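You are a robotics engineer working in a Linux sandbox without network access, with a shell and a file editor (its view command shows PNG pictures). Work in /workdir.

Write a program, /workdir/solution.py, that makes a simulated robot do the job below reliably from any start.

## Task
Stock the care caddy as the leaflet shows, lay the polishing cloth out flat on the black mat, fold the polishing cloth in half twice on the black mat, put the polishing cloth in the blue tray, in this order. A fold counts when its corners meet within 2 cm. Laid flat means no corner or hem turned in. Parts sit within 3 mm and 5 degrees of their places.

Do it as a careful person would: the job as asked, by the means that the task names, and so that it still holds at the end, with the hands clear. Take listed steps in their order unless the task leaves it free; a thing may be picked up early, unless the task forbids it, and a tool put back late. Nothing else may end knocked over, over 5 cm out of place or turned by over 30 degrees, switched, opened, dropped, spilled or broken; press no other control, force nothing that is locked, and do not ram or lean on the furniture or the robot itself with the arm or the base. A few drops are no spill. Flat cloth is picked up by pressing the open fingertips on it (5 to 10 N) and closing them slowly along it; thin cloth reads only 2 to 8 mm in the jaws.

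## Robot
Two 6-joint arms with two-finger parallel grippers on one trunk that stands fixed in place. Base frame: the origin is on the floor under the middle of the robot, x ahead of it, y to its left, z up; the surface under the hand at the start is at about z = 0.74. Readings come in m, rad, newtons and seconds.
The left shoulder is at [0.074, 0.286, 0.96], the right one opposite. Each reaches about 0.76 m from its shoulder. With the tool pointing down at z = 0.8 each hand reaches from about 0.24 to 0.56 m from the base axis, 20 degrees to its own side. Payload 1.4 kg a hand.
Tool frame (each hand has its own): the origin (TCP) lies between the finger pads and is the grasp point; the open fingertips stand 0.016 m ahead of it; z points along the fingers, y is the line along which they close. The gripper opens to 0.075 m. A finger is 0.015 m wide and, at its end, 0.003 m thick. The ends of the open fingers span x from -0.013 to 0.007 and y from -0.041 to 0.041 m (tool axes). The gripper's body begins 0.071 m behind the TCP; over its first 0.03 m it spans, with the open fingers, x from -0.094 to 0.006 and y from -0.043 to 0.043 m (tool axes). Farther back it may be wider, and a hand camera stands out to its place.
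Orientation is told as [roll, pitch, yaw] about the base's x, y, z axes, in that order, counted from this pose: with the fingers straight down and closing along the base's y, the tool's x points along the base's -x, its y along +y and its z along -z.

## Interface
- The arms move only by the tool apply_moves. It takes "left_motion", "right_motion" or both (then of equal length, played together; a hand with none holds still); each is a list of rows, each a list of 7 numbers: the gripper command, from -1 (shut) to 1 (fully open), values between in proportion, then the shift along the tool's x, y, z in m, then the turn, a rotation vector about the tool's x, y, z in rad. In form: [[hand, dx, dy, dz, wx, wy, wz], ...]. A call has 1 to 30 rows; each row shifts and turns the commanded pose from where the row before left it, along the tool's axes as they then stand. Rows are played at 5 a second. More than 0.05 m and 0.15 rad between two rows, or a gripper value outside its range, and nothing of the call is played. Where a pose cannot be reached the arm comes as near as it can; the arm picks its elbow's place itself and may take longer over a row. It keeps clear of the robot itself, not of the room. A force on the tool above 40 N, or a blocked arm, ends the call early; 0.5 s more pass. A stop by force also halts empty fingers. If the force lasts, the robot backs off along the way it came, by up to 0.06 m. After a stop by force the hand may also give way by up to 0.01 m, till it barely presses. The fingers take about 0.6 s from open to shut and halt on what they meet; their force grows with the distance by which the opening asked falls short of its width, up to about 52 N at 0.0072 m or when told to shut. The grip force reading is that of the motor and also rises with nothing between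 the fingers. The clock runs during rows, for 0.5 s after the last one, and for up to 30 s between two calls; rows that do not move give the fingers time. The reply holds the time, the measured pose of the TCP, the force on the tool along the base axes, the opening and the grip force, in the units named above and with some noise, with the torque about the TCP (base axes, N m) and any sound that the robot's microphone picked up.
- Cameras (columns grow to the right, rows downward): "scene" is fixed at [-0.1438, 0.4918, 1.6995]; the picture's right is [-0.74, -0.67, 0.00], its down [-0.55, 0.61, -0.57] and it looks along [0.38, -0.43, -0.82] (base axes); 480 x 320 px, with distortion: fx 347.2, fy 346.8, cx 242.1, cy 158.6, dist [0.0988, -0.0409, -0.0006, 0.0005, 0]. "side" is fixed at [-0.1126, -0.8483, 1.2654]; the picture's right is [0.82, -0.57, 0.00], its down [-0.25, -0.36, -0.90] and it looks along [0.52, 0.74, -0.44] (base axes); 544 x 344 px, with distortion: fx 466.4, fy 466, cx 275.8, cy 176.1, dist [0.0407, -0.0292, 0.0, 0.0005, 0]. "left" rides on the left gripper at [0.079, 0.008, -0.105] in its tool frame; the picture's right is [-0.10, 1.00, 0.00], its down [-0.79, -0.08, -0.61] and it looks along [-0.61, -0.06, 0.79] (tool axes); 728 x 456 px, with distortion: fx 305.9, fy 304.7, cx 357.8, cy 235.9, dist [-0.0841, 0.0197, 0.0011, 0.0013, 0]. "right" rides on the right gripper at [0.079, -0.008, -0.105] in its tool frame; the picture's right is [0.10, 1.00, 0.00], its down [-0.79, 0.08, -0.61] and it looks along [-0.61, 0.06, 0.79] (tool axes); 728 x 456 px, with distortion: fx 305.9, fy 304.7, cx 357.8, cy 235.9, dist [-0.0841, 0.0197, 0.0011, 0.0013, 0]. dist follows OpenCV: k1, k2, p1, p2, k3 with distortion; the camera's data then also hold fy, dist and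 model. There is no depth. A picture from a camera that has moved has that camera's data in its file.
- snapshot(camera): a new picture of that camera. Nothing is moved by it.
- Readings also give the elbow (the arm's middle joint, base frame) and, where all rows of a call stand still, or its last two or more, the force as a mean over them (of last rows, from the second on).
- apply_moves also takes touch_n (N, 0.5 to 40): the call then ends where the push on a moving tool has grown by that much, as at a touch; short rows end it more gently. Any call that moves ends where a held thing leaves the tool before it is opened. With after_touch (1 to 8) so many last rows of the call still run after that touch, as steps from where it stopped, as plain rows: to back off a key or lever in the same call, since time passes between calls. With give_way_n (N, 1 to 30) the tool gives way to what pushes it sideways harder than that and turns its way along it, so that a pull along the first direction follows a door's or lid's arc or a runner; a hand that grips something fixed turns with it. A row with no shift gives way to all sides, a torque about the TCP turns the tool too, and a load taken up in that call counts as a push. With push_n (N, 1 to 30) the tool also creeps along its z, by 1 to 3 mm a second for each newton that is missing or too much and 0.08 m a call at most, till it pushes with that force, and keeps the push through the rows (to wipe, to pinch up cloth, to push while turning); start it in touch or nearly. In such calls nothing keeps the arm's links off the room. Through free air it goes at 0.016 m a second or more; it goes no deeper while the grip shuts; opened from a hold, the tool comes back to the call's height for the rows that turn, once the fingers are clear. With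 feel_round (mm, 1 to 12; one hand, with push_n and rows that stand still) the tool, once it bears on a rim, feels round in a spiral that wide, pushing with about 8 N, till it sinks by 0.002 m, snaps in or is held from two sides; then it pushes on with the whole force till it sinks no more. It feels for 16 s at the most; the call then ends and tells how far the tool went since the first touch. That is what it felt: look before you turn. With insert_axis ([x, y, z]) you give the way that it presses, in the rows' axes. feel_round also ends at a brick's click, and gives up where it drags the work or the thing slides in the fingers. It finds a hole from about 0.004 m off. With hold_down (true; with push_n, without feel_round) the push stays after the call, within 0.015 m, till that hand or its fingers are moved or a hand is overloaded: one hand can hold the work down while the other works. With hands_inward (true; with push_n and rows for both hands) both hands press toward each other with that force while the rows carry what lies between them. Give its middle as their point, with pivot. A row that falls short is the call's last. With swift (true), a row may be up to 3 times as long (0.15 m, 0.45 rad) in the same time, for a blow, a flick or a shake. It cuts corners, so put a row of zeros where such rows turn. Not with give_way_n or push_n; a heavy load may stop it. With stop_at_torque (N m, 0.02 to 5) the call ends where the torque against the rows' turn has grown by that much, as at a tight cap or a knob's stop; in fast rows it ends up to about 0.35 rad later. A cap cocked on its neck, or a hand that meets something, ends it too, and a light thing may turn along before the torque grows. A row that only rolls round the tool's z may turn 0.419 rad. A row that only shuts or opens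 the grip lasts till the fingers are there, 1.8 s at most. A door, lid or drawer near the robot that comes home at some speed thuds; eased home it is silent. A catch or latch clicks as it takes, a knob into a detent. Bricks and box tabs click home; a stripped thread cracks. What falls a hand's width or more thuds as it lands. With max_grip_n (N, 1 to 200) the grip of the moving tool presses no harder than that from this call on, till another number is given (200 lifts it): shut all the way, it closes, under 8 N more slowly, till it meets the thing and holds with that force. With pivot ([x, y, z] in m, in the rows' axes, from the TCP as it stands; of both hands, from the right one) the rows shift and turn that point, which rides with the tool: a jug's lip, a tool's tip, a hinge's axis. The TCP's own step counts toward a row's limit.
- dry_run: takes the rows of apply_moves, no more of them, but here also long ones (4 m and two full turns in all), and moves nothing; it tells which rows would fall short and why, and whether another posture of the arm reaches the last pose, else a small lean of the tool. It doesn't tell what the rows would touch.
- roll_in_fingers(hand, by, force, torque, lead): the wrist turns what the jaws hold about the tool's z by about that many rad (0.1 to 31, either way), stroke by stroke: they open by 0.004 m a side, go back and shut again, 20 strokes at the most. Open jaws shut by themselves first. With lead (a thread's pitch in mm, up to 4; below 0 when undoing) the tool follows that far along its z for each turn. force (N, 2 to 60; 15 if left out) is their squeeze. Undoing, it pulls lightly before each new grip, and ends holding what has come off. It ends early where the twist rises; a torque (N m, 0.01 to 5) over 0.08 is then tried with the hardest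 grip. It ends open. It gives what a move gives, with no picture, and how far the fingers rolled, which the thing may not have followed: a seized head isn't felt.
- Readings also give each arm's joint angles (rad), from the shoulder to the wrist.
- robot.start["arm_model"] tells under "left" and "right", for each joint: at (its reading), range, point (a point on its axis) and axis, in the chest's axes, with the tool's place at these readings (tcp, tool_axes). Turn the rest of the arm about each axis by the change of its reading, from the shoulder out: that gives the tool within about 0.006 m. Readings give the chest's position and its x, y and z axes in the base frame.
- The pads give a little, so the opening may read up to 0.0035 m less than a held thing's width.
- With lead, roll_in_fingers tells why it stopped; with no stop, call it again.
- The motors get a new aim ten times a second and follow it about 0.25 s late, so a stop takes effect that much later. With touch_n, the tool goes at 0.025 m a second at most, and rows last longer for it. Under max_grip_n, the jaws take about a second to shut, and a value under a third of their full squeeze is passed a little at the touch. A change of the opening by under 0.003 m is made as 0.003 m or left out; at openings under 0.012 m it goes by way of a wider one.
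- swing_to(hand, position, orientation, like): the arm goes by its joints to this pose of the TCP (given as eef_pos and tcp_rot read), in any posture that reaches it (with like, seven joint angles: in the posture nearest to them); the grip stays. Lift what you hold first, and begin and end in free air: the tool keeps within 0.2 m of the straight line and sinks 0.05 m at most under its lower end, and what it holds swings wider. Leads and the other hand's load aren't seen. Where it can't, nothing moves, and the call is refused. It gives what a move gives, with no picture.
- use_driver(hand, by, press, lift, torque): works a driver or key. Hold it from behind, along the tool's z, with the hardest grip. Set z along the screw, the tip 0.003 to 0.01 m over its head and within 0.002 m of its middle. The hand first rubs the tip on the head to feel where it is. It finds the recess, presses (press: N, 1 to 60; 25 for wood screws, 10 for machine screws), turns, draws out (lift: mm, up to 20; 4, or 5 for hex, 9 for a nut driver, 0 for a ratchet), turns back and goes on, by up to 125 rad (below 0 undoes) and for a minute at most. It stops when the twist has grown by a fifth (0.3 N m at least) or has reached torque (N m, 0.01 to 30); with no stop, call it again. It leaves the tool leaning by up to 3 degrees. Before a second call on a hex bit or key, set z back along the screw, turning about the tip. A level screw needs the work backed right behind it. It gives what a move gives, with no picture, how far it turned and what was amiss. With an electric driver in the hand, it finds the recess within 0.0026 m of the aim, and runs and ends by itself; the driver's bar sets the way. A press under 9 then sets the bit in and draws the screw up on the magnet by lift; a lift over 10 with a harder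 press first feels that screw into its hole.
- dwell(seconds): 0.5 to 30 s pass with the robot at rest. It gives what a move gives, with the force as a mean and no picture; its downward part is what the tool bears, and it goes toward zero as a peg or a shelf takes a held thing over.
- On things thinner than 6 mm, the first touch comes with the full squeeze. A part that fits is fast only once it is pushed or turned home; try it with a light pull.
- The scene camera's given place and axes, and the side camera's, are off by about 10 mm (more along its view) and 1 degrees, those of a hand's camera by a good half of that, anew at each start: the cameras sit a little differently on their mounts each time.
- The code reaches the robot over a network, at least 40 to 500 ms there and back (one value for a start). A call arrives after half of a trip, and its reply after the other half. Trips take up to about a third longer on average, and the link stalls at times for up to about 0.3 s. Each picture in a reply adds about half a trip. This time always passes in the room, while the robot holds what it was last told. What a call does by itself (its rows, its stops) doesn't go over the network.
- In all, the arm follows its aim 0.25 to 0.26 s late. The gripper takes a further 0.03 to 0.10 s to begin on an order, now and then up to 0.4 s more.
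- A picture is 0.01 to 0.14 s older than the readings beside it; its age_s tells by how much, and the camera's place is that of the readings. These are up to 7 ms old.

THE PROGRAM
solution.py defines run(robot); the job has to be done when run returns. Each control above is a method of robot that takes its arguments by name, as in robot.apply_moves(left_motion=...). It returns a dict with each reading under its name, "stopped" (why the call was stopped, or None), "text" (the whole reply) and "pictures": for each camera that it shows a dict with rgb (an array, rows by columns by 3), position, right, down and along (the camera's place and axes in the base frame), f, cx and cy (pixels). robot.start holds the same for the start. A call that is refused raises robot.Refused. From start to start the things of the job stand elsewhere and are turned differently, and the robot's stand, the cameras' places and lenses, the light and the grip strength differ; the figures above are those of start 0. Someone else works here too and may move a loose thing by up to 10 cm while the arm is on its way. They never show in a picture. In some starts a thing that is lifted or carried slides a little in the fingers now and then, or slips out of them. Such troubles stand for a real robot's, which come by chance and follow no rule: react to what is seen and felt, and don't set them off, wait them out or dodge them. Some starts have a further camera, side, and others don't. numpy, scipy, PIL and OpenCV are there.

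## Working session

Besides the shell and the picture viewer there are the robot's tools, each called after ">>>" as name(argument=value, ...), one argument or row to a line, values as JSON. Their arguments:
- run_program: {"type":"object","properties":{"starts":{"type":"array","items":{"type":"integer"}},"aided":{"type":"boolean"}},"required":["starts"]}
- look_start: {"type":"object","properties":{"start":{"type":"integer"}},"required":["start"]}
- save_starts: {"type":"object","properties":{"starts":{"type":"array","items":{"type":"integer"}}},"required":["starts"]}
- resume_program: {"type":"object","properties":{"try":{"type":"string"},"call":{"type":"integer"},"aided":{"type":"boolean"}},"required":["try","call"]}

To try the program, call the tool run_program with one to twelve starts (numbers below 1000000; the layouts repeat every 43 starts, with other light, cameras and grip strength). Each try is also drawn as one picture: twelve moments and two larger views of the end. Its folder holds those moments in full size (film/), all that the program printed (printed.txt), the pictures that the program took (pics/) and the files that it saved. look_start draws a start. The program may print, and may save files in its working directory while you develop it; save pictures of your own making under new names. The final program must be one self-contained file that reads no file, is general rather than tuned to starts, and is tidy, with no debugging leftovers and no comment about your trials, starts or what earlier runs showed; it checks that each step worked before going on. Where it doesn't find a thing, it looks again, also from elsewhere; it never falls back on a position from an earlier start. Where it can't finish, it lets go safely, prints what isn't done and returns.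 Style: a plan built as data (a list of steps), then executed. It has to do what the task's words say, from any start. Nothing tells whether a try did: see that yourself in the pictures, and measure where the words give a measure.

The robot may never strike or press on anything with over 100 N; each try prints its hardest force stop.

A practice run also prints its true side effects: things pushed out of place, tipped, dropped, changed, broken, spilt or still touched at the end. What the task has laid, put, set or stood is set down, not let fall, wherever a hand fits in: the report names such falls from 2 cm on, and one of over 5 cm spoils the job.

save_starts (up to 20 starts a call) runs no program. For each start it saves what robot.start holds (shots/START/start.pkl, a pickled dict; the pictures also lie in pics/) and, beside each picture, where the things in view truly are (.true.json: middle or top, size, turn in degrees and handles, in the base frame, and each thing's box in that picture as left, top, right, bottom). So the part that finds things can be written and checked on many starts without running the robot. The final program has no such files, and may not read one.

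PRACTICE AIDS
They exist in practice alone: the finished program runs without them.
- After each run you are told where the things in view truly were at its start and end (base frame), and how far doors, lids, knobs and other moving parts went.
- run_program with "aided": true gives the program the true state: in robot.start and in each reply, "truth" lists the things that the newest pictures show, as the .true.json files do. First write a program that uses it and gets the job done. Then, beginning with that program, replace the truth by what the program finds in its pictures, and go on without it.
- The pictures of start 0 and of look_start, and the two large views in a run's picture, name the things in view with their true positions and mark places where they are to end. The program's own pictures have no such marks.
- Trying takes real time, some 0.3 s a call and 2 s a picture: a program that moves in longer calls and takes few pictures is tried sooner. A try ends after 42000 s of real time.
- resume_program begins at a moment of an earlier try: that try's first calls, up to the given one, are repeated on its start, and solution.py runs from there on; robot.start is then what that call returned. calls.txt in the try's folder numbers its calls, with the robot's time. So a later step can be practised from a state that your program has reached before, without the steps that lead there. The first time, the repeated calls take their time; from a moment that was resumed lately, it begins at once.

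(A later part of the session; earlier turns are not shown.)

```bash
cd /workdir; ls -t dev | head -80 | tr '\n' ' '; echo; tail -75 dev/resume.txt | cut -c1-230
```

```text
hh.py resume.txt x_k.py gg.py t_tr.py x_dev.py x_smoke.py t_f1.py t.py x_r.py ff.py x_q.py x_smoke2.py t_face2.py x_p.py t_face.py zz.py t_roll.py hooks.py x_v.py x_h.py x_s.py t_f.py x_sim.py x_two.py t_sim.py t_two5.py t_two4.py t_two3.py t_two2.py t_turn.py t_two.py st.py t_drift.py t_blunt.py x_e.py x_c.py t_free.py ov.py seq.py vv.py ls.sh t_v.py fake.py x_run.py t_over.py tips.pkl t_tips.py x_stock.py t_plan.py t_tumble.py x_fric.py sv.py cs.sh t_seat.py t_dry.py x_dry.py t_shape.py t_holes.py t_fix.py t_part.py x_g.py x_f.py x_lib.py x_common.py lg.sh x_iron.py x_fold3.py x_fold2.py xs.py x_fold1.py x_cloth5.py t_data.py x_cloth4.py lib.py t_probe4.py balls.npy t_probe2.py t_probe3.py probe_data.pkl 
067 055_start10 83 look();f1(h,45,6,-6,False,LEVEL=0);look('F')
068 055_start10 83 look();f1(h,33,6,-6)
069 055_start10 83 look();f1(h,53,6,-6)
070 055_start10 83 look();f1(h,68,6,-6)
071 055_start10 102 look('F');f2(h);look('G')
072 055_start10 102 look('F');f2(h,s1=40,pre=False,W2=60,F2=7);look('G')
073 055_start9 158 look('F');f2(h);look('G')
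074 055_start31 168 look('F');f2(h);look('G')
075 055_start10 102 look('F');f3(h)
076 055_start9 158 look('F');f3(h)
077 055_start31 168 look('F');f3(h)
078 055_start10 102 look('F');f4(h)
079 055_start31 168 look('F');f4(h,drag=45)
080 055_start10 102 look('F');f5(h)
081 055_start31 168 look('F');f5(h,drag=40,e=7)
082 055_start10 102 look('F');f5(h,stops=(112,76))
083 055_start10 102 look('F');f6(h);look('G')
084 055_start31 168 look('F');f6(h,drag=30,e=7);look('G')
085 055_start9 158 look('F');f6(h);look('G')
086 055_start10 102 look('F');f7(h,ROLL(100));look('G')
087 055_start31 168 look('F');f7(h,ROLL(100));look('G')
088 055_start31 168 look('F');f8(h);look('G')
089 055_start9 158 look('F');f8(h);look('G')
090 055_start31 168 look('F');f8(h);look('G')
091 055_start9 158 look('F');f8(h);look('G')
092 055_start31 168 look('F');f9(h,e=3);look('G')
093 055_start9 158 look('F');f9(h,e=4);look('G')
094 055_start9 158 look('F');f10(h,e=4);look('G')
095 055_start10 102 look('F');f10(h,e=4);look('G')
096 055_start31 168 look('F');e1(h,[(0,10,60,12),(-85,18,60,12),(85,7,45,2)]);look('F')
097 055_start10 102 look('F');e1(h,[(0,18,50,10),(-85,7,60,2),(85,7,45,14)]);look('F')
098 055_start31 168 look('F');f11(h,e=4);look('G')
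099 055_start9 158 look('F');f11(h,e=4);look('G')
100 055_start10 102 look('F');f11(h,e=4,W1=36);look('G')
101 055_start31 168 look('F');e2(h,[(0,10,55,14,25),(-85,10,55,14,25),(85,15,55,14,25)]);look('F')
102 055_start10 102 look('F');e2(h,[(0,10,55,16,-25),(-85,10,55,16,-25),(85,10,55,16,25)]);look('F')
103 055_start9 158 look('F');e2(h,[(0,10,55,18,25),(-85,10,55,18,-25),(85,10,55,18,0)]);look('F')
104 055_start31 148 look();upto(10);plan[9].__dict__.update(tries=1,fall_back=None);plan[8].__dict__.update(fall_back=None);8
105 104_start31 171 look('G');h.fold_again();look('G')
106 055_start9 141 look();upto(10);plan[9].__dict__.update(tries=1,fall_back=None);plan[8].__dict__.update(fall_back=None);8
107 055_start10 83 look();upto(10);plan[9].__dict__.update(tries=1,fall_back=None);plan[8].__dict__.update(fall_back=None);8
108 055_start10 83 look();g1(h,55,(0.41,-0.075));look('F');g2(h);look('G')
109 055_start9 141 look();g1(h,55,(0.39,-0.075));look('F');g2(h);look('G')
110 107_start10 106 look('F');s1(h);look('G')
111 107_start10 106 look('F');s1(h,1);look('G')
112 104_start31 171 look('F');s1(h,-1,yn=45);look('G')
113 107_start10 106 look('F');s2(h,1);look('G')
114 104_start31 171 look('F');s2(h,-1);look('G')
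115 107_start10 106 look('F');s3(h,1,lays=(P1,P2,P3));look('G')
116 104_start31 171 look('F');s3(h,-1,lays=(P1,P2,P3));look('G')
117 104_start31 171 look('F');iron(h);look('F');s3(h,-1,lays=(P2,));look('G')
118 cloth
119 118_start4 258 look('F');p1(h);look('G')
120 118_start4 258 look('F');p1(h,W=70,W2=30);look('G')
121 118_start4 258 look('F');p1(h,W=55,W2=16);look('G')
122 118_start4 258 look('F');p1(h,W=70,W2=30);look('G')
123 118_start4 258 look('F');p1(h,-1,W=74,W2=30,inset=8,roll=63,depth=15);look('G')
124 118_start4 258 look('F');p1(h,W=70,W2=30,aside=-16);look('G')
125 118_start4 258 look('F');p1(h,W=70,W2=30,aside=-5,high=0.6,lead=35);look('G')
126 118_start4 258 look('F');p1(h,W=70,W2=30,twist=35,lead=25);look('G')
127 118_start4 258 look('F');p2(h);look('G')
128 118_start4 258 look('F');p2(h,W=48,edge=4,aside=8,high=0.8,zs=10);look('G')
129 118_start4 258 look('F');p3(h);look('F');p3(h,roll=24,Wi=52,depth=8);look('F')
130 118_start5 123 look();place(h);look();f1(h);look('F')
131 118_start5 123 look();r1(h);look('F')
132 118_start5 123 look();hump1(h,'left',2,3,45,0);hump1(h,'right',1,0,60,0);hump1(h,'left',3,0,55,14);hump1(h,'right',0,3,70,22);look('F')
133 118_start5 123 look();edge1(h,3,32);edge1(h,0,25);edge1(h,2,19);edge1(h,1,13);look('F')
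134 118_start5 123 look();m1(h,32,stops=(2,3,4,5,6,7,8,9));look('F')
135 118_start5 123 look();knob(STOPS=[4,5,6,7]);h.fold_once();look('F');h.fold_again();look('G');h.put_away();look('T')
136 135_start5 155 look('F');h.fold_again();look('G');h.put_away();look('T')
137 135_start5 155 look('F');knob(BESIDE=0.045,SHRINK=0.002);h.fold_again();look('G')
138 135_start5 155 look('F');knob(BESIDE=0.048,SHRINK=0.004,KEEP=0.5);h.fold_again();look('G')
139 135_start5 155 look('F');knob(BESIDE=0.048,SHRINK=0.008,KEEP=1.0,HUMP_TO=0.024,DEEP=0.023,CLEAR=0.002,SHORT=0.028);h.fold_again();look('G')
140 135_start5 155 look('F');rockhump(h,'left');rockhump(h,'right',F=18.0)
```

```bash
cd /workdir; sed -n 1,200p bak_src_134/l_folding.py | grep -n "def \|\"\"\"" | cut -c1-220; for f in dev/x_[a-j].py; do echo == $f; grep -n "^def \|^    \"\"\"" $f | cut -c1-200; done
```

```text
4:    """Folding the flat cloth twice, each time by lifting its middle line and laying it down doubled, and putting it away."""
13:    def is_halved(self):
17:    def is_bundle(self):
18:        """Whether the cloth has about the shape that two folds give it."""
21:    def is_quartered(self):
24:    def in_tray_axes(self, points):
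27:    def is_over_tray(self):
30:    def is_in_tray(self):
33:    def reaches(self, cloth, point, inward):
34:        """How far a close picture shows the cloth to reach from a point near its edge: to the right, to the left and outward."""
44:    def pinch_middles(self, tracks, width, force, inset, thickest=0.03, within=0.0045, tries=4):
45:        """Each hand pinches midway along its edge of the cloth, and sets the cloth down to try again if that is seen to be off."""
70:    def hem_tracks(self, side, point):
71:        """Tracks on which a hand lifts the cloth by this point of a side hem, and lays it down square to the robot."""
85:    def fold_once(self):
86:        """Both hands lift the cloth by the middles of its side hems, and lay it down with the fold toward the robot."""
96:    def doubling(self, sides, points, yaw):
97:        """The track on which a hand that can pinch at all these points lifts the halved cloth by the last, and lays it down to the left."""
107:    def raise_ridge(self, side, pose, inward):
108:        """Pinches the middle of the first fold, where both layers come up together, so that a ridge stays standing across the cloth."""
116:    def fold_again(self):
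117:        """One hand lifts the halved cloth by a ridge across its middle, and lays it down with the new fold to the left."""
131:    def square_up(self, width=0.07):
132:        """Closes the fingers part way on the stack of corners from both sides, which pushes the layers into line."""
146:    def find_tray(self):
151:    def find_in_tray(self):
158:    def centre_in_tray(self):
163:    def put_away(self):
164:        """The left hand takes the folded cloth by the corner where both folds meet, and draws it over the rim into the tray."""
== dev/x_c.py
3:def corners(): return np.array(TR()['own_corners'])
4:def label(g):
7:def state(h, t):
15:def checkpoint(c, **more):
22:def resume(robot):
23:    """dev/resume.txt: RUN CALL [words]"""
30:def short_trace(): return ' | '.join(l.strip()[-70:] for l in traceback.format_exc().splitlines() if ('File' in l and 'solution' in l) or 'Error' in l)[-500:]
31:def attempt(h, f, t):
37:def parts_by_truth(c):
40:def cloth_job(h, rounds=12, first=0):
== dev/x_e.py
1:def peek(h, side, corner, inward, t, k, yaw=None):
9:def setup(h, i):
12:def down(h, side, pose, width=0.0):
15:def snap(h, side, corner, k, t):
17:def posed(h, side, p, ridge, width, far=None):
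20:def skim(h, i, rises=(0.003, 0.002), start=0.045, end=0.03, across=True):
32:def flip(h, a, b):
36:def drag(h, side, a, by, force=5):
39:def edge(h, i):
45:def untuck2(h, i, depth=0.085, high=0.06):
52:def run(robot):
== dev/x_f.py
2:def seen_corners(h, view, expected, within=0.03):
9:def expected_dirs(points, bulk):
11:def settle(c, poses, force):
16:def close(c, sides, W, rows=5):
20:def legs(c, s, pts, along):
22:def fold1(c, h, near, way=-1, W=0.045, force=7, inset=0.012, taut=0.008, wipe=0.025):
49:def release(c, sides, way, wipe, W=0.045):
54:def strip_ends(f, p, e, along):
55:    """extent of the strip along its length, near its fold edge and near its open edge"""
63:def fold2(c, h, near, s1=0.012, W1=0.075, lift=0.04, share=0.5, W2=0.05, f2=3, wipe=0.025, sg=1, drag=0.06, bias=0.0035, tilt=0.0):
89:def carry(c, h, kind='drag', W=0.04, force=6):
== dev/x_g.py
2:def square_up(c, h, depth=0.012, w=0.018, force=6, s='right', W=0.07, inw=None):
9:def carry2(c, h, kind, W=0.06, force=6, depth=0.022):
== dev/x_h.py
3:def begin(step):
6:def once(step, action, mishaps):
11:def cycles(robot):
```

```bash
cd /workdir; for r in 122 124 125 126 135 136 137 138 139; do echo "== $r"; grep -h "STATE G\|ST placed\|ST shut\|STATE F" runs/${r}_start*/log.txt | cut -c1-260; done; cat dev/gg.py dev/hh.py
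```

```text
== 122
[261 t346.7 r7] STATE Fr open 0.5 area 0.0423 sides [144,292,144,291] fill 0.973 dent 2 yaw -2 box [148,294] mat 1 MEET {21:4,30:5} z [9,1,1,7]
[277 t370.0 r147]    ST shut 0:[67,275,12] 1:[53,4,2] 2:[46,0,6] 3:[64,279,8] w [2,75]
[283 t377.9 r217]    ST placed 0:[63,-1,-14] 1:[57,15,7] 2:[44,-14,22] 3:[61,1,-15] w [3,75]
[289 t390.8 r334] STATE Gr open 0.27 area 0.0218 sides [134,174,167,133] fill 0.891 dent 37 yaw -5 box [151,161] mat 0 at [[4,11,4],[-1,-16,8],[-3,-5,8],[2,10,2]] MAX 27 xy 26
== 124
[261 t346.8 r6] STATE Fr open 0.5 area 0.0424 sides [144,291,144,291] fill 0.973 dent 2 yaw -2 box [148,294] mat 1 MEET {21:4,30:5} z [9,1,1,7]
[276 t375.4 r145]    ST shut 0:[85,277,9] 1:[67,0,3] 2:[68,-3,1] 3:[81,280,7] w [2,75]
[284 t384.3 r246]    ST placed 0:[84,16,-9] 1:[67,12,12] 2:[111,-98,-17] 3:[80,19,-12] w [2,75]
[290 t392.2 r295] STATE Gr open 0.3 area 0.0243 sides [152,122,172,183] fill 0.804 dent 64 yaw -1 box [177,171] mat 1 MEET {10:18,20:116,30:4,31:16,32:119} z [7,17,1,6]
== 125
[261 t346.6 r8] STATE Fr open 0.5 area 0.0423 sides [144,292,144,290] fill 0.972 dent 2 yaw -2 box [148,294] mat 1 MEET {21:4,30:5} z [9,1,1,7]
[276 t370.3 r162]    ST shut 0:[73,276,12] 1:[54,2,4] 2:[50,-1,8] 3:[69,279,8] w [3,75]
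[284 t379.2 r240]    ST placed 0:[72,23,-18] 1:[65,13,1] 2:[58,10,3] 3:[69,26,-21] w [3,75]
[290 t387.3 r288] STATE Gr open 0.27 area 0.0218 sides [147,148,147,145] fill 0.978 dent 1 yaw -2 box [150,148] mat 1 at [[6,-2,5],[-4,-1,17],[-5,6,13],[4,-3,3]] MAX 16 xy 14
== 126
[261 t346.5 r5] STATE Fr open 0.5 area 0.0423 sides [144,292,144,291] fill 0.973 dent 2 yaw -2 box [148,294] mat 1 MEET {21:4,30:5} z [9,1,1,7]
[279 t372.3 r127]    ST shut 0:[67,278,12] 1:[49,6,4] 2:[49,2,3] 3:[64,281,8] w [2,75]
[287 t382.9 r203]    ST placed 0:[61,22,-16] 1:[53,13,15] 2:[49,-20,14] 3:[59,24,-18] w [2,75]
[293 t391.1 r260] STATE Gr open 0.28 area 0.0234 sides [148,160,154,155] fill 0.943 dent 13 yaw -6 box [155,160] mat 0 at [[1,10,4],[-3,-13,7],[3,-6,11],[-1,9,2]] MAX 24 xy 23
== 135
[155 t277.2 r208] STATE Fr open 0.5 area 0.0421 sides [146,289,142,291] fill 0.987 dent 1 yaw -0 box [146,292] mat 1 MEET {21:10,30:4} z [7,1,2,9]
[160 t288.6 r225] STATE Gr open 0.5 area 0.0421 sides [146,289,142,291] fill 0.987 dent 1 yaw -0 box [146,292] mat 1 MEET {21:10,30:4} z [7,1,2,9]
== 136
[158 t280.8 r235] STATE Fr open 0.5 area 0.0421 sides [146,288,142,291] fill 0.987 dent 1 yaw -0 box [146,292] mat 1 MEET {21:10,30:4} z [7,1,2,9]
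[177 t324.0 r433]    ST shut 0:[60,-263,7] 1:[59,21,1] 2:[54,21,3] 3:[64,-263,8] z 19 w [20] top 29 F [0. 0. 0.]
[181 t332.8 r506]    ST placed 0:[40,-27,5] 1:[51,15,8] 2:[69,-14,11] 3:[43,-27,7] z 17 w [20] top 42 F [0. 0. 2.]
[187 t343.2 r560] STATE Gr open 0.28 area 0.0227 sides [172,148,150,138] fill 0.906 dent 7 yaw 5 box [170,147] mat 1 at [[-13,-11,2],[8,19,6],[16,3,5],[-10,-11,3]] MAX 36 xy 36
[199 t370.9 r655]    ST shut 0:[40,-118,2] 1:[63,-90,5] 2:[70,-106,5] 3:[43,-118,3] z 24 w [27] top 34 F [-0.  0.  0.]
== 137
[158 t280.8 r8] STATE Fr open 0.5 area 0.0421 sides [146,289,142,290] fill 0.987 dent 1 yaw -0 box [146,292] mat 1 MEET {21:10,30:4} z [7,1,2,9]
[182 t325.1 r168]    ST shut 0:[25,-268,7] 1:[49,11,1] 2:[43,14,2] 3:[28,-269,9] z 22 w [0] top 19 F [-0.  0.  0.]
[186 t331.7 r184] STATE Gr open 0.5 area 0.0410 sides [149,283,135,292] fill 0.956 dent 2 yaw -4 box [147,292] mat 1 MEET {21:5,30:3} z [7,1,2,9]
== 138
[158 t280.7 r10] STATE Fr open 0.5 area 0.0421 sides [146,289,142,290] fill 0.984 dent 1 yaw -0 box [146,293] mat 1 MEET {21:10,30:4} z [7,1,2,9]
[182 t324.1 r174]    ST shut 0:[15,-268,7] 1:[25,11,9] 2:[31,7,20] 3:[19,-267,9] z 18 w [18] top 27 F [0. 0. 0.]
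[186 t332.8 r230]    ST placed 0:[17,-34,6] 1:[44,199,1] 2:[35,-4,25] 3:[21,-32,9] z 19 w [18] top 34 F [-3.  2.  1.]
[192 t342.6 r273] STATE Gr open 0.35 area 0.0273 sides [197,223,110,167] fill 0.749 dent 48 yaw 1 box [151,241] mat 1 MEET {20:10,30:4,32:9} z [3,1,13,4]
== 139
[158 t280.8 r8] STATE Fr open 0.5 area 0.0421 sides [146,289,142,291] fill 0.987 dent 1 yaw -0 box [146,292] mat 1 MEET {21:10,30:4} z [7,1,2,9]
[181 t323.9 r140]    ST shut 0:[35,-256,7] 1:[23,18,14] 2:[33,13,27] 3:[38,-254,9] z 21 w [18] top 33 F [-0.  0.  1.]
[185 t332.5 r203]    ST placed 0:[30,-24,4] 1:[62,192,1] 2:[37,-1,32] 3:[34,-23,4] z 17 w [17] top 43 F [-2.  2.  0.]
[191 t342.3 r245] STATE Gr open 0.34 area 0.0268 sides [199,224,117,170] fill 0.699 dent 50 yaw -1 box [160,240] mat 1 MEET {20:15,30:4,32:18} z [5,1,10,6]
"""gg.py run_start ... : stage views (whole) and the last overview as ortho"""
from lib import *
ims=[];labs=[]; X=os.environ.get('X','').split()
for r in sys.argv[1:]:
    vs=sorted(views(f'runs/{r}',''),key=lambda v:int(v.name.split('_')[0]))
    for v in vs:
        if str(v.tag).startswith('st') and v.tag[3:] not in X:
            ims.append(marked(v)[::-1,::-1][96:456,190:550].copy()); labs.append(f"{r[:3]} {v.tag[3:]}")
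    for v in [v for v in vs if str(v.tag).startswith('over')][-2:]:
        c=v.project(np.array(v.truth['polishing cloth']['centre'])); x,y=np.clip(np.round(c).astype(int),90,[728-90,456-90]); ims.append(marked(v)[y-90:y+90,x-90:x+90][::-1,::-1].copy()); labs.append(v.name)
show([cv2.resize(i,(360,360)) for i in ims],int(os.environ.get('C',4)),int(os.environ.get('W',330)),labs)
from lib import *
ims=[];labs=[]; X=os.environ.get('X','').split(); S=int(os.environ.get('S',80))
for r in sys.argv[1:]:
  for v in sorted(views('runs/'+r,'st'),key=lambda v:int(v.name.split('_')[0])):
    if v.tag[3:] not in X:
        im=(255*(v.rgb[::-1,::-1,::-1]/255.)**0.7).astype(np.uint8); ims.append(cv2.resize(im[260-S:260+S,365-S-15:365+S+15],None,fx=3,fy=3,interpolation=cv2.INTER_CUBIC)); labs.append(r[:3]+r[9:]+' '+v.tag[3:])
show(ims,int(os.environ.get('C',4)),int(os.environ.get('W',340)),labs)
```

```bash
cd /workdir; grep -h "STATE G\|STATE F" runs/118_start*/log.txt | cut -c1-250 | head -60
```

```text
[258 t357.1 r1976] STATE F9 open 0.5 area 0.0420 sides [142,293,144,291] fill 0.961 dent 2 yaw -3 box [147,297] mat 1 MEET {21:14,30:9} z [2,1,7,11]
[345 t476.4 r2843] STATE G10 open 0.27 area 0.0220 sides [126,179,178,126] fill 0.814 dent 36 yaw -4 box [159,170] mat 1 at [[-11,-34,1],[3,16,4],[16,41,18],[-7,-22,1]] MAX 82 xy 80
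[361 t501.9 r2919] STATE G11 open 0.27 area 0.0218 sides [121,175,181,128] fill 0.796 dent 39 yaw -6 box [160,171] mat 1 at [[-12,-35,8],[3,16,4],[18,41,17],[-9,-21,1]] MAX 82 xy 82
[176 t263.6 r1385] STATE F8 open 0.51 area 0.0427 sides [145,283,147,296] fill 0.970 dent 1 yaw 2 box [147,298] mat 1 MEET {21:22,30:6} z [7,1,10,13]
[196 t296.2 r1596] STATE G9 open 0.26 area 0.0210 sides [149,138,146,147] fill 0.917 dent 5 yaw 2 box [153,150] mat 1 at [[8,-2,15],[-21,-6,9],[8,15,4],[6,-8,17]] MAX 35 xy 35
[210 t316.6 r1648] STATE G10 open 0.26 area 0.0213 sides [148,137,148,153] fill 0.928 dent 5 yaw 2 box [151,152] mat 1 at [[5,-5,9],[-19,-7,9],[8,15,2],[6,-3,13]] MAX 36 xy 35
[296 t532.9 r3017] STATE F10 open 0.51 area 0.0427 sides [145,287,143,300] fill 0.942 dent 6 yaw 0 box [149,304] mat 1 MEET {21:30,30:8} z [1,13,18,6]
[142 t197.5 r1066] STATE F6 open 0.5 area 0.0423 sides [142,287,145,292] fill 0.966 dent 2 yaw 1 box [148,295] mat 1 MEET {10:9,32:8} z [10,1,4,8]
[146 t199.2 r1071] STATE G7 open 0.5 area 0.0423 sides [143,288,145,292] fill 0.967 dent 2 yaw 1 box [148,295] mat 1 MEET {10:9,32:8} z [10,1,4,8]
[300 t376.9 r1850] STATE F13 open 0.5 area 0.0425 sides [144,290,143,294] fill 0.969 dent 3 yaw 1 box [147,298] mat 1 MEET {10:15,32:10} z [22,10,1,11]
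[372 t475.5 r2580] STATE G14 open 0.27 area 0.0217 sides [146,147,149,148] fill 0.943 dent 12 yaw 4 box [152,152] mat 1 at [[4,14,1],[-26,15,1],[12,-26,10],[10,-3,29]] MAX 57 xy 56
[385 t491.7 r2633] STATE G15 open 0.27 area 0.0217 sides [145,146,151,150] fill 0.935 dent 12 yaw 5 box [154,151] mat 1 at [[4,14,1],[-27,15,1],[11,-24,6],[12,-4,27]] MAX 55 xy 54
[159 t225.1 r1297] STATE F5 open 0.51 area 0.0411 sides [146,294,137,284] fill 0.957 dent 3 yaw 2 box [146,294] mat 1 MEET {21:7,30:13} z [1,7,1,1]
[242 t343.2 r2146] STATE G6 open 0.29 area 0.0226 sides [134,187,148,139] fill 0.803 dent 14 yaw 5 box [156,180] mat 1 MEET {20:83,21:64,30:100,31:73,32:50} z [11,2,3,1]
[256 t363.3 r2222] STATE G7 open 0.3 area 0.0230 sides [134,189,148,142] fill 0.806 dent 15 yaw 4 box [156,183] mat 1 MEET {20:84,21:62,30:100,31:75,32:50} z [11,1,1,1]
[207 t379.9 r2341] STATE F6 open 0.5 area 0.0408 sides [140,283,134,311] fill 0.918 dent 12 yaw -7 box [143,311] mat 0 MEET {10:21,32:59} z [17,2,1,9]
[258 t344.5 r1776] STATE F10 open 0.5 area 0.0426 sides [145,292,145,291] fill 0.976 dent 3 yaw -2 box [148,294] mat 1 MEET {21:4,30:5} z [9,1,1,7]
[291 t387.2 r2074] STATE G11 open 0.25 area 0.0204 sides [161,128,149,139] fill 0.866 dent 13 yaw 2 box [166,142] mat 1 at [[19,7,14],[-3,7,5],[-13,-11,1],[-4,-5,3]] MAX 39 xy 37
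[304 t406.4 r2141] STATE G12 open 0.25 area 0.0203 sides [159,128,150,137] fill 0.868 dent 12 yaw 1 box [165,142] mat 1 at [[17,8,19],[-2,7,4],[-13,-11,1],[-2,-4,5]] MAX 40 xy 36
[145 t267.9 r1457] STATE F5 open 0.5 area 0.0420 sides [147,289,141,292] fill 0.976 dent 1 yaw 0 box [146,295] mat 1 MEET {21:25,30:2} z [5,1,3,6]
[191 t347.0 r1981] STATE G6 open 0.27 area 0.0210 sides [146,155,142,140] fill 0.931 dent 5 yaw 4 box [146,154] mat 1 at [[-7,-9,11],[-5,-8,10],[13,7,12],[0,12,11]] MAX 26 xy 26
[207 t381.1 r2162] STATE G7 open 0.26 area 0.0208 sides [144,154,143,139] fill 0.933 dent 4 yaw 11 box [146,153] mat 1 at [[-5,-9,9],[-3,-9,5],[8,6,13],[0,12,15]] MAX 23 xy 22
[204 t289.9 r1578] STATE F6 open 0.54 area 0.0443 sides [138,293,160,300] fill 0.908 dent 5 yaw -3 box [161,303] mat 1 MEET {21:54,30:24} z [14,17,1,3]
[167 t211.3 r1205] STATE F6 open 0.5 area 0.0408 sides [138,288,144,287] fill 0.958 dent 5 yaw -3 box [144,296] mat 1 MEET {10:24,32:7} z [1,1,3,10]
[213 t271.3 r1635] STATE G7 open 0.29 area 0.0221 sides [159,144,138,148] fill 0.850 dent 25 yaw 10 box [166,157] mat 1 at [[9,43,1],[-18,-15,11],[7,-29,1],[3,1,1]] MAX 72 xy 72
[229 t291.3 r1695] STATE G8 open 0.28 area 0.0220 sides [158,134,146,159] fill 0.851 dent 32 yaw 10 box [166,156] mat 1 at [[12,42,1],[-19,-13,13],[6,-28,3],[2,-2,1]] MAX 70 xy 70
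[216 t379.1 r2081] STATE F7 open 0.52 area 0.0431 sides [144,298,144,297] fill 0.953 dent 6 yaw 3 box [146,309] mat 1 MEET {10:22,32:15} z [7,2,1,3]
[297 t533.3 r3102] STATE G8 open 0.29 area 0.0232 sides [151,180,141,146] fill 0.834 dent 19 yaw -5 box [156,179] mat 1 at [[27,29,1],[-35,33,16],[1,-30,1],[7,-32,2]] MAX 78 xy 77
[311 t557.6 r3156] STATE G9 open 0.28 area 0.0229 sides [144,176,149,145] fill 0.830 dent 9 yaw -5 box [158,175] mat 1 at [[29,29,1],[-34,32,16],[0,-29,1],[5,-33,5]] MAX 77 xy 76
```

```bash
cd /workdir; X="arch hump before under" C=5 W=300 ./py dev/gg.py 138_start5 139_start5 136_start5
```

```text
(no output)
```

View /workdir/view/a.png

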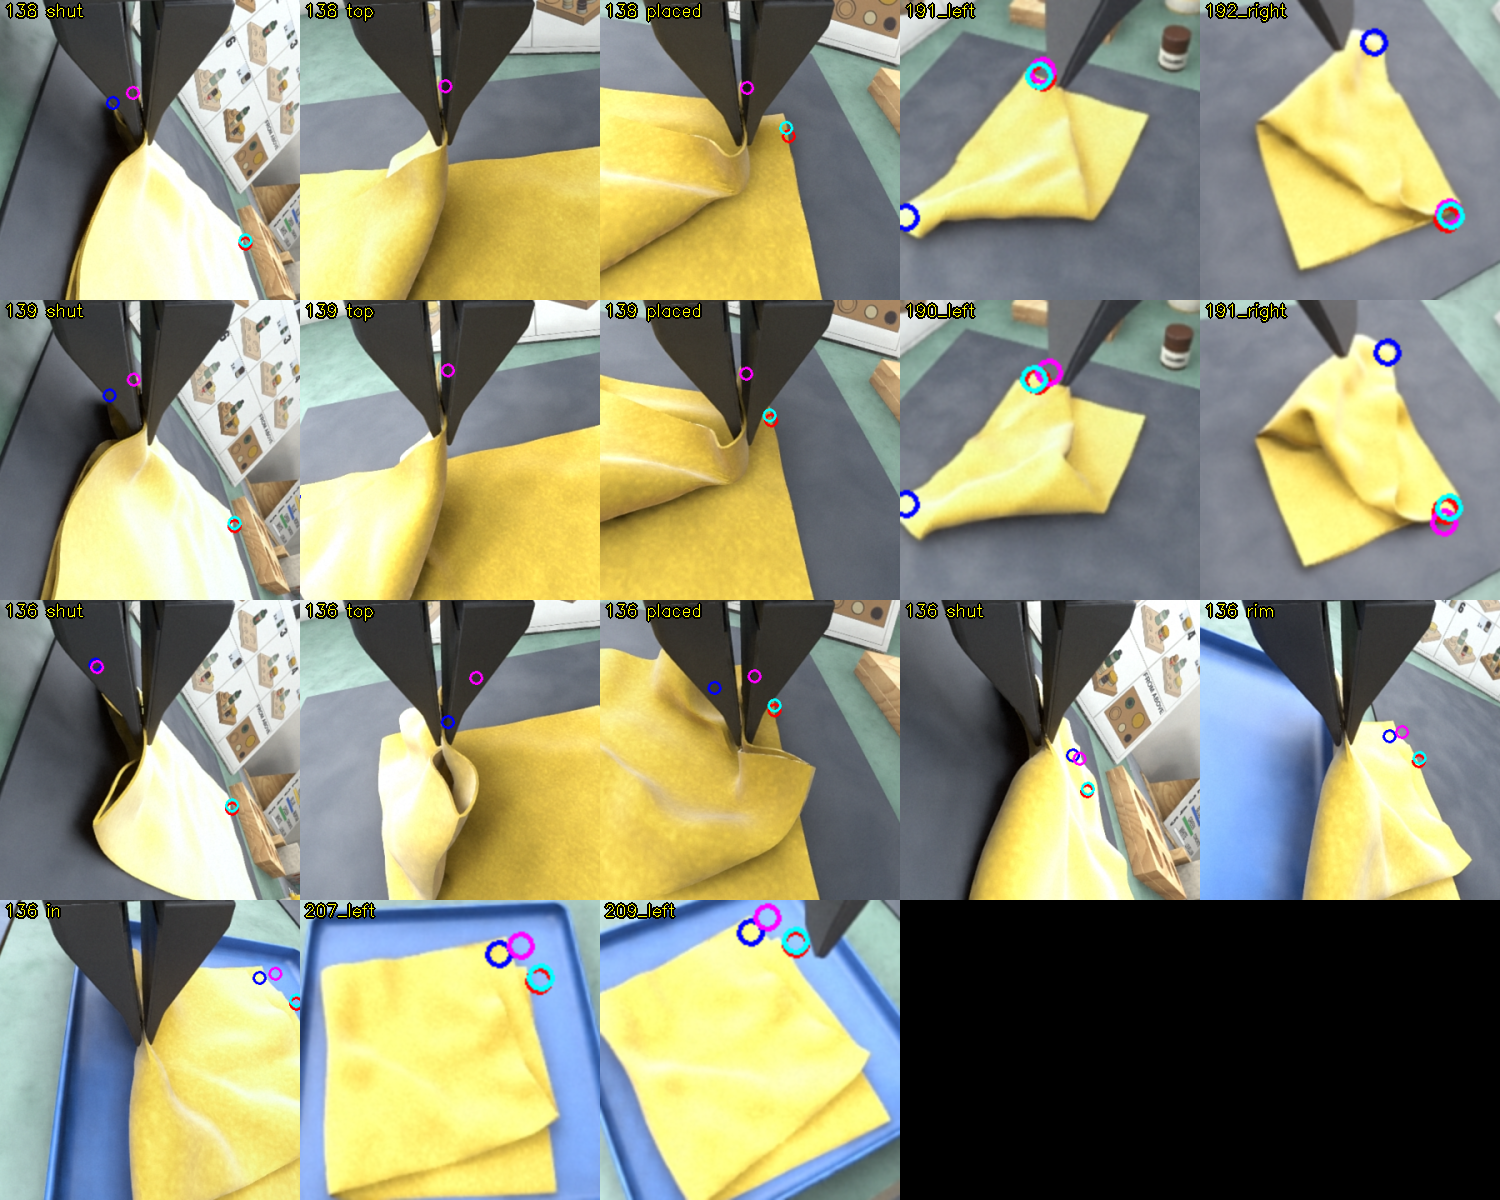

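```bash
cd /workdir; cat dev/t_face2.py; cat dev/t_f1.py | head -40; cat src/e_room.py; grep -n "def best_place" -A8 src/k_spreading.py; ls -la /tmp/rooms.pkl
```

```text
from t_face import *
R=math.radians
raw=pickle.load(open('/tmp/rooms.pkl','rb')); rooms={}
for m,d in raw.items():
    r=Room()
    for n,(c,x) in d.items(): t=globals()[c].__new__(globals()[c]); t.__dict__.update(x); r.things[n]=t
    rooms[(round(float(m[0]),3),round(float(m[1]),2))]=r
def facing(point, inward, yaw, roll, lean):
    return with_tips_at(point, rot(np.multiply.outer(-np.asarray(roll), np.cross(UP, inward))) @ tool_axes(yaw, lean))
X=np.array([1.,0,0])
if __name__=='__main__':
  for m in sorted(rooms):
    room=rooms[m]; xn=np.clip(0.275,m[0]-0.177,m[0]-0.095); cy=np.clip(0,m[1]-0.035,m[1]+0.035); o=f'{m} xn {xn:.3f}'
    for lean in (10,20,30):
      o+=f' | lean {lean}:'; P={}
      for side,sg in (('left',1),('right',-1)):
        hem=np.array([xn,cy+sg*0.075,MAT_Z]); yaw=-sg*math.pi/2
        ins=[r for r in range(0,60,3) if all(ok(side,facing(hem+d*X+0.025*(math.cos(R(r))*X+math.sin(R(r))*UP),X,yaw,R(r),R(lean)),room,0.044)==2 for d in (-0.008,0.01))]
        end=np.array([xn+0.266,cy+sg*0.0885,MAT_Z+0.016])
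        rel=[r for r in range(-30,60,3) if all(ok(side,facing(end+d*X+z*UP,X,yaw,R(r),R(lean)),room,0.02)==2 for d,z in ((0,0.01),(0.02,0)))]
        o+=f" {max(ins) if ins else '-':>2}/{min(rel) if rel else '-':>3}"
        P[side]=[arm_balls(K[side],K[side].solve(p),0.044) for p in (facing(hem+0.025*X,X,yaw,R(max(ins or [0])),R(lean)),facing(end,X,yaw,R(min(rel or [0])),R(lean)))]
      o+=' gap '+','.join(f"{1000*between(a,b):.0f}" for a,b in zip(P['left'],P['right']))
    print(o)
from t_face2 import *
Y=np.array([0,1.,0])
def page(point, inward, roll, lean=0.0):
    across = np.cross(UP, inward); yaw = heading(across) if across[0] > 0 else heading(-across)
    return facing(point, inward, yaw, roll, lean)
for m in sorted(rooms):
    room=rooms[m]; xe=max(m[0]-0.135,0.31); cy=np.clip(0,m[1]-0.02,m[1]+0.02); o=f'{m} xe {xe:.3f} F1roll'
    for side,sg in (('left',1),('right',-1)):
        end=np.array([xe,cy+sg*0.128,MAT_Z+0.012])
        rel=[r for r in range(0,70,5) if all(ok(side,facing(end+d*X+z*UP,X,-sg*math.pi/2,R(r),0.15),room,0.03)==2 for d,z in ((0,0.0),(-0.03,0),(-0.03,0.03)))]
        o+=f" {max(rel) if rel else '-':>2}"
    # tray grip
    fold=np.array([xe+0.073,cy+0.005,MAT_Z]); o+=' | grip'
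    for lean in (0,10,20):
        ins=[r for r in range(0,75,5) if all(ok('left',page(fold-d*Y+0.025*(-math.cos(R(r))*Y+math.sin(R(r))*UP),-Y,R(r),R(lean)),room,0.044)==2 for d in (-0.02,0.01))]
        o+=f" {max(ins) if ins else '-':>2}"
    tr=room.things['tray'].pose; c=at_height(tr[:3,3],MAT_Z); yaw=wrap(heading(tr[:3,0]),math.pi/2); o+=f' | tray {c[:2].round(2)} {math.degrees(yaw):.0f} end'
    inw=level(yaw-math.pi/2)
    for lean in (0,10,20):
        rel=[r for r in range(-20,75,5) if all(ok('left',page(c-d*inw+z*UP,inw,R(r),R(lean)),room,0.02)==2 for d,z in ((0.06,0.015),(0.085,0.03)))]
        o+=f" {(min(rel),max(rel)) if rel else '-'}"
    print(o)


# Balls (x, y, z, radius; tool axes) that cover a finger from its inner face outward, and the rest of the hand.
FINGER_BALLS = np.array([[x, y, z, radius] for xs, y, z, radius in [
    ((0.004, -0.002), 0.0, 0.013, 0.003), ((0.003, -0.005, -0.012), 0.001, 0.0, 0.004),
    ((0.002, -0.010, -0.022), 0.003, -0.013, 0.005), ((-0.001, -0.017, -0.033), 0.008, -0.03, 0.008),
    ((-0.004, -0.026, -0.046), 0.012, -0.052, 0.012)] for x in xs])
HAND_BALLS = np.array([[x, y, -0.083, 0.021] for x in (-0.012, -0.044, -0.076) for y in (-0.03, 0.0, 0.03)] + [
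    [-0.044, 0.0, -0.11, 0.042], [-0.044, 0.0, -0.166, 0.045], [-0.044, 0.0, -0.216, 0.05],
    [0.03, 0.0, -0.135, 0.022], [0.085, 0.0, -0.115, 0.026]])
FINGER_BALL_COUNT = 2 * len(FINGER_BALLS)
ARMS_MARGIN = 0.025
TRUNK_X, TRUNK_Z = 0.163, 0.86


def arm_balls(arm, q, width):
    """Middles and radii of balls that cover a hand and its forearm, at one set of joint angles or several."""
    fingers = [FINGER_BALLS * [1, sign, 1, 1] + [0, sign * width / 2, 0, 0] for sign in (-1, 1)]
    balls = np.vstack(fingers + [HAND_BALLS])
    tool, points, _ = arm.chain(q)
    elbow, wrist = points[..., 2:3, :], points[..., 3:4, :]
    forearm = elbow + np.linspace(0, 1, 5)[:, None] * (wrist - elbow)
    return np.concatenate([apply(tool, balls[:, :3]), forearm], -2), np.r_[balls[:, 3], 0.06, 0.042, 0.042, 0.042, 0.04]


def between(first, second):
    """The least room between the balls of two arms, for each of their postures."""
    distances = np.linalg.norm(first[0][..., :, None, :] - second[0][..., None, :, :], axis=-1)
    return np.min(distances - first[1][:, None] - second[1], axis=(-2, -1)) - ARMS_MARGIN


def beyond(offsets):
    """Distance from a solid, given how far a point lies outside each of its faces."""
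    return np.linalg.norm(np.maximum(offsets, 0), axis=-1) + np.minimum(offsets.max(axis=-1), 0)


class Block:
    def __init__(self, pose, half):
        self.pose, self.half = pose, np.array(half, float)

    def distance(self, points):
        return beyond(np.abs(apply(inverse(self.pose), points)) - self.half)

    def corners(self):
        return apply(self.pose, self.half * [[x, y, z] for x in (-1, 1) for y in (-1, 1) for z in (-1, 1)])


class Rim(Block):
    """The four walls of a tray."""

    def distance(self, points):
        inner = np.abs(apply(inverse(self.pose), points))[..., :2] - self.half[:2] + 0.008
        return np.maximum(super().distance(points), -inner.max(axis=-1))


class Post:
    """A cylinder that stands on this pose."""

    def __init__(self, pose, radius, height):
        self.pose, self.radius, self.height = pose, radius, height

    def distance(self, points):
        x, y, z = np.moveaxis(apply(inverse(self.pose), points), -1, 0)
        return beyond(np.stack([np.hypot(x, y) - self.radius, np.abs(z - self.height / 2) - self.height / 2], -1))

    def corners(self):
        return apply(self.pose, np.vstack([z * UP + self.radius * circle(10) for z in (0.0, self.height)]))


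class Room:
    """What the arms must keep clear of; slack is how far they may come into the margin round the robot's own body."""

    BODY = {"robot": Block(standing([TRUNK_X - 0.2, 0.0, TRUNK_Z - 0.2]), (0.208, 0.43, 0.208)),
            "left shoulder": Post(standing([0.06, 0.3, 0.72]), 0.06, 0.3), "right shoulder": Post(standing([0.06, -0.3, 0.72]), 0.06, 0.3)}

    def __init__(self):
        self.things, self.slack = dict(self.BODY), 0.0

    def distance(self, points, skip=()):
        return np.min([thing.distance(points) + self.slack * (name in self.BODY)
                       for name, thing in self.things.items() if name not in skip], axis=0)

    def clearance(self, balls, skip=()):
        middles, radii = balls
        height = middles[..., 2] - MAT_Z
        height[..., :FINGER_BALL_COUNT] += 0.025
        return np.min(np.minimum(height, self.distance(middles, skip)) - radii, axis=-1)
14:    def best_place(self):
15-        """Where on the mat the middle of the open cloth is easiest to reach."""
16-        return np.clip([0.42, 0.0, MAT_Z], self.middle - [0.028, 0.02, 0], self.middle + [0.028, 0.02, 0])
17-
18-    def doubtful(self, quad):
19-        """The corners that may be turned in."""
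20-        return [i for i in np.argsort(-quad.blunt) if quad.missing[i] > 0.018 or i not in self.passed and max(quad.blunt[i], 0.6 * quad.missing[i]) > 0.0055]
21-
22-    def is_flat(self):
-rw-r--r-- 1 agent agent 26280 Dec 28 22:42 /tmp/rooms.pkl
```

```bash
cd /workdir; cat src/b_motion.py; sed -n 60,170p src/a_base.py
```

```text
class Trouble(Exception):
    """A step that cannot be finished."""


class Hindered(Trouble):
    """A move that the arms could not make."""


class Hand:
    """What one hand was last told, and what it last read."""

    FRICTION = np.array([0.0035, 0.010, 0.011, 0.007, 0.005, 0.006])

    def __init__(self, start, side):
        self.side = side
        self.sign = 1.0 if side == "left" else -1.0
        self.arm = Kinematics(start, side)
        self.read(start)
        self.goal = self.arm.first.copy()
        self.aim = self.arm.first.copy()
        self.lead = np.zeros(6)
        self.grip = 1.0

    def read(self, reply):
        name = self.side
        self.q = np.array(reply[name + "_joint angles"], float)[Kinematics.JOINTS]
        axes = Rotation.from_euler("xyz", reply[name + "_tcp_rot"]).as_matrix() @ FINGERS_DOWN
        self.pose = frame(axes, reply[name + "_eef_pos"])
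        self.width = reply[name + "_gripper_width"]
        self.force = np.array(reply.get(name + "_mean force", reply[name + "_ft_force"]), float)

    def allow_for(self, error):
        """Takes it that the hand stands this far off its goal, so that the next move makes up for it."""
        self.goal, self.aim = shifted(self.goal, error), shifted(self.aim, error)

    def commands(self, path):
        """For each (pose, grip): the pose to command, led by as much as the joints trail, and that lead."""
        q, lead, result = self.arm.solve(self.goal), self.lead, []
        for pose, _ in path:
            new = self.arm.solve(pose)
            lead = np.clip(lead + 12 * (new - q), -self.FRICTION, self.FRICTION)
            q = new
            result.append((self.arm.forward(q + lead) @ inverse(self.arm.forward(q)) @ pose, lead))
        return result


def grip_for(width):
    return float(np.clip(2 * width / OPEN_WIDTH - 1, -1, 1))


def gap(a, b):
    """Distance and angle between two poses."""
    return np.linalg.norm(a[:3, 3] - b[:3, 3]), np.linalg.norm(rotvec(a[:3, :3].T @ b[:3, :3]))


class Rig:
    """Turns poses in the robot's readings into rows, and keeps track of the commanded poses."""

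    def __init__(self, robot):
        self.robot = robot
        self.hands = {side: Hand(robot.start, side) for side in SIDES}
        self.reply = robot.start
        self.rows_played = self.legs_left = 0

    def take(self, reply):
        self.reply = reply
        for hand in self.hands.values():
            hand.read(reply)
        return reply

    def play(self, paths, **options):
        """Plays lists of (pose, grip), one row each. Returns why it stopped early, or None."""
        count = max(len(path) for path in paths.values())
        for first in range(0, count, 30):
            motions, parts = {}, {}
            for side, path in paths.items():
                hand = self.hands[side]
                part = [(hand.arm.nearest(pose), grip) for pose, grip in (path + path[-1:] * count)[first:min(first + 30, count)]]
                parts[side] = [(*row, *command) for row, command in zip(part, hand.commands(part))]
                rows, last = [], hand.aim
                for _, grip, aim, _ in parts[side]:
                    step = inverse(last) @ aim
                    six = np.r_[step[:3, 3], rotvec(step[:3, :3])]
                    six /= max(1.0, np.linalg.norm(six[:3]) / 0.049, np.linalg.norm(six[3:]) / 0.148)
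                    rows.append([float(v) for v in (grip, *six)])
                    last = last @ nudge(six)
                parts[side][-1] = (*parts[side][-1][:2], last, parts[side][-1][3])
                motions[side + "_motion"] = rows
            reply = self.take(self.robot.apply_moves(**motions, **options))
            why = reply["stopped"] or " ".join(reply[key] for key in reply if "out of reach" in key)
            row = re.search(r"row (\d+)", why)
            played = int(row[1]) - 1 if row else min(29, count - first - 1)
            astray = [self.follow(self.hands[side], part[min(played, len(part) - 1)], options) for side, part in parts.items()]
            if why or any(astray):
                self.rows_played = first + played
                return why or "a hand fell short of its path"
        return None

    def follow(self, hand, row, options):
        """Works out where a call that ended in this row left the commanded pose; true if the hand is far off it."""
        hand.goal, hand.grip, hand.aim, hand.lead = row
        distance, angle = gap(hand.goal, hand.pose)
        astray = angle > 0.1 or (distance > 0.03 and "push_n" not in options)
        if astray or self.reply["stopped"] or any(key.startswith(hand.side) and "out of reach" in key for key in self.reply):
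            hand.goal, hand.aim, hand.lead = hand.pose.copy(), hand.pose.copy(), np.zeros(6)
        elif "push_n" in options:
            along = hand.goal[:3, 2]
            off = along * (along @ (hand.pose[:3, 3] - hand.goal[:3, 3]))
            hand.goal, hand.aim = shifted(hand.goal, off), shifted(hand.aim, off + 0.002 * along)
        return astray

    def route(self, goals, grips=None, speed=0.2, by_joints=False):
        """Rows that take the hands together through their lists of poses, and the leg that each row is on."""
        paths, legs = {side: [] for side in goals}, []
        last = {side: self.hands[side].goal for side in goals}
        for leg in range(max(len(goal) for goal in goals.values())):
            ends = {side: goal[min(leg, len(goal) - 1)] for side, goal in goals.items()}
            curves = {side: self.curve(self.hands[side], last[side], end, by_joints) for side, end in ends.items()}
            rows = 1
            for curve in curves.values():
                poses = [curve(s) for s in np.linspace(0, 1, 7)]
                distance, angle = 6 * np.max([gap(a, b) for a, b in zip(poses, poses[1:])], axis=0)
                rows = max(rows, math.ceil(distance / min(0.035, speed / 5) - 1e-6), math.ceil(angle / 0.11))
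            for side, curve in curves.items():
                grip = (grips or {}).get(side, self.hands[side].grip)
                paths[side] += [(curve((i + 1) / rows), grip) for i in range(rows)]
            legs += [leg] * rows
            last = ends
        return paths, legs

    @staticmethod
    def curve(hand, a, b, by_joints):
        """The way from pose a to b: straight where the arm can do that, else by its joints."""
        qa, qb = hand.arm.solve(a), hand.arm.solve(b)
        if by_joints or not hand.arm.allows(hand.arm.solve(blend(a, b, 0.5))):
            return lambda s: hand.arm.forward(qa + s * (qb - qa))
        return lambda s: blend(a, b, s)

    def go(self, goals, grips=None, speed=0.2, rest=0, by_joints=False, persist=False, **options):
        """Moves through the poses; with persist, on to the end even if something slips from a hand."""
        goals = {side: goal if isinstance(goal, list) else [goal] for side, goal in goals.items()}
        paths, legs = self.route(goals, grips, speed, by_joints)
        stopped = self.play({side: path + path[-1:] * rest for side, path in paths.items()}, **options)
        leg = legs[min(self.rows_played, len(legs) - 1)]
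        self.legs_left = legs[-1] - leg if stopped else 0
        if persist and stopped and "left the tool" in stopped:
            return self.go({side: goal[min(leg, len(goal) - 1):] for side, goal in goals.items()},
                           grips, speed, rest, by_joints, persist, **options)
        if not stopped and not options:
            for side in goals:
                hand = self.hands[side]
                if hand.pose[2, 3] > MAT_Z + 0.1:
                    turn = rot(0.2 * rotvec(hand.pose[:3, :3] @ hand.goal[:3, :3].T))
                    hand.aim = frame(turn @ hand.aim[:3, :3], hand.aim[:3, 3] + 0.3 * (hand.pose[:3, 3] - hand.goal[:3, 3]))
        return stopped

    def trim(self, sides, within=0.0015, tries=3):
        """Works the hands onto their goals against the joints' friction."""
        for _ in range(tries):
            paths = {}
            for side in sides:
                hand = self.hands[side]
                error = hand.pose[:3, 3] - hand.goal[:3, 3]
                if np.linalg.norm(error) > within and hand.force[2] < 5:
                    paths[side] = [(hand.goal, hand.grip)]
                    hand.allow_for(error)
            if not paths or self.play(paths):
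                return

    def foresee(self, paths):
        """Whether the robot finds every (pose, grip) of these lists in reach, once it has got to the first."""
        motions, count = {}, max(len(path) for path in paths.values())
        for side, path in paths.items():
            path = (path + path[-1:] * count)[:count]
            steps = [inverse(a) @ b for a, (b, _) in zip([self.hands[side].aim] + [pose for pose, _ in path], path)]
            motions[side + "_motion"] = [[float(v) for v in (grip, *step[:3, 3], *rotvec(step[:3, :3]))]
                                         for step, (_, grip) in zip(steps, path)]
        try:
            text = self.robot.dry_run(**motions)["text"]
        except self.robot.Refused:
            return False
        return all(rows.strip() == "1" for rows in re.findall(r"fall short: row ([\d, ]+)", text))

    def picture(self, camera):
        return self.robot.snapshot(camera=camera)["pictures"][camera]
    return math.hypot(a[0] - b[0], a[1] - b[1])


def frame(axes, origin):
    pose = np.zeros(np.broadcast_shapes(np.shape(axes)[:-2], np.shape(origin)[:-1]) + (4, 4))
    pose[..., :3, :3], pose[..., :3, 3], pose[..., 3, 3] = axes, origin, 1.0
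    return pose


def standing(point):
    return frame(np.eye(3), point)


def inverse(pose):
    return frame(pose[:3, :3].T, -pose[:3, :3].T @ pose[:3, 3])


def apply(pose, points):
    """Points given in a pose's own axes, in the axes that the pose (or each of several) is given in."""
    points = np.asarray(points, float)
    origin = pose[..., :3, 3] if points.ndim == 1 or pose.ndim == 2 else pose[..., None, :3, 3]
    return points @ np.swapaxes(pose[..., :3, :3], -1, -2) + origin


def nudge(six):
    return frame(rot(six[3:]), six[:3])


def shifted(pose, by):
    return frame(pose[..., :3, :3], pose[..., :3, 3] + by)


def raised(pose, by):
    return shifted(pose, by * UP)


def tool_axes(yaw, lean=0.0):
    """Fingers down, turned by yaw, their tips leaning ahead by lean."""
    return rot(np.multiply.outer(yaw, UP)) @ rot(np.multiply.outer(lean, [0, -1, 0])) @ FINGERS_DOWN


def tips_of(pose):
    return apply(pose, FINGERTIPS)


def with_tips_at(point, axes):
    return frame(axes, point - axes @ FINGERTIPS)


def blend(a, b, share):
    turn = rot(np.multiply.outer(share, rotvec(a[:3, :3].T @ b[:3, :3])))
    return frame(a[:3, :3] @ turn, a[:3, 3] + np.multiply.outer(share, b[:3, 3] - a[:3, 3]))


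class Kinematics:
    """One arm's joints (yaw, three pitches, yaw, roll), from the robot's own description of it."""

    JOINTS = [0, 1, 3, 4, 5, 6]

    def __init__(self, start, side):
        model = start["arm_model"][side]
        chest = np.array(start["chest position"], float)
        self.range = np.array(model["range"])[self.JOINTS]
        self.range[2, 0] = 0.5
        self.points = np.array(model["point"])[self.JOINTS] + chest
        self.axes = np.array([unit(a) for a in np.array(model["axis"])[self.JOINTS]])
        self.tool = frame(Rotation.from_matrix(np.array(model["tool_axes"]).T).as_matrix(), model["tcp"] + chest)
        self.first = self.tool
        self.tool, self.points, self.axes = self.chain(-np.array(model["at"])[self.JOINTS])
        self.base = self.points[0]
        self.wrist = apply(inverse(self.tool), [self.points[3, 0], self.base[1], self.points[4, 2]])

    def chain(self, q):
        """Tool pose, and each joint's point and axis, at joint angles q."""
        turns = rot(self.axes * np.asarray(q)[..., None])
        turn, shift, points, axes = np.broadcast_to(np.eye(3), turns[..., 0, :, :].shape), 0.0, [], []
        for i in range(6):
            points.append(turn @ self.points[i] + shift)
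            axes.append(turn @ self.axes[i])
            turn = turn @ turns[..., i, :, :]
            shift = points[i] - turn @ self.points[i]
        return frame(turn, shift) @ self.tool, np.stack(points, -2), np.stack(axes, -2)

    def forward(self, q):
        return self.chain(q)[0]

    def solve(self, pose, least_elbow=-math.inf):
        """Joint angles that give this pose (or each of several), whatever their ranges."""
        shoulder, elbow, pitch, turn = (self.points[1:5] - self.base)[:, [0, 2]]
        wrist = apply(pose, self.wrist) - self.base
        yaw, sign = heading(wrist), self.axes[4, 0]
        rest = rot(np.multiply.outer(-yaw, UP)) @ pose[..., :3, :3] @ self.tool[:3, :3].T
        tilt = np.arctan2(sign * rest[..., 0, 1], sign * rest[..., 2, 1])
        roll = np.arctan2(sign * rest[..., 1, 0], -sign * rest[..., 1, 2])
        upper, fore, link = elbow[1] - shoulder[1], np.linalg.norm(pitch - elbow), turn[1] - pitch[1]
        out = np.hypot(wrist[..., 0], wrist[..., 1]) - shoulder[0] - link * np.sin(tilt)
        up = wrist[..., 2] - shoulder[1] - link * np.cos(tilt)
        fold = np.arccos(np.clip((out ** 2 + up ** 2 - upper ** 2 - fore ** 2) / (2 * upper * fore), -1, 1))
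        fold = np.maximum(fold, least_elbow + math.atan2(*(pitch - elbow)))
        first = np.arctan2(out, up) - np.arctan2(fore * np.sin(fold), upper + fore * np.cos(fold))
        second = fold - math.atan2(*(pitch - elbow))
        return np.stack([yaw * self.axes[0, 2], first, second, wrap(tilt - first - second),
                         np.arccos(np.clip(rest[..., 1, 1], -1, 1)), roll], -1)

    def allows(self, q, margin=0.0):
        return np.all((q > self.range[:, 0] + margin) & (q < self.range[:, 1] - margin), axis=-1)

    def nearest(self, pose):
        """The pose itself, or the one at which the joints come to their ends."""
        low, high = self.range.T + [[0.012], [-0.012]]
        return pose if self.allows(self.solve(pose), 0.012) else self.forward(np.clip(self.solve(pose, low[2]), low, high))
```

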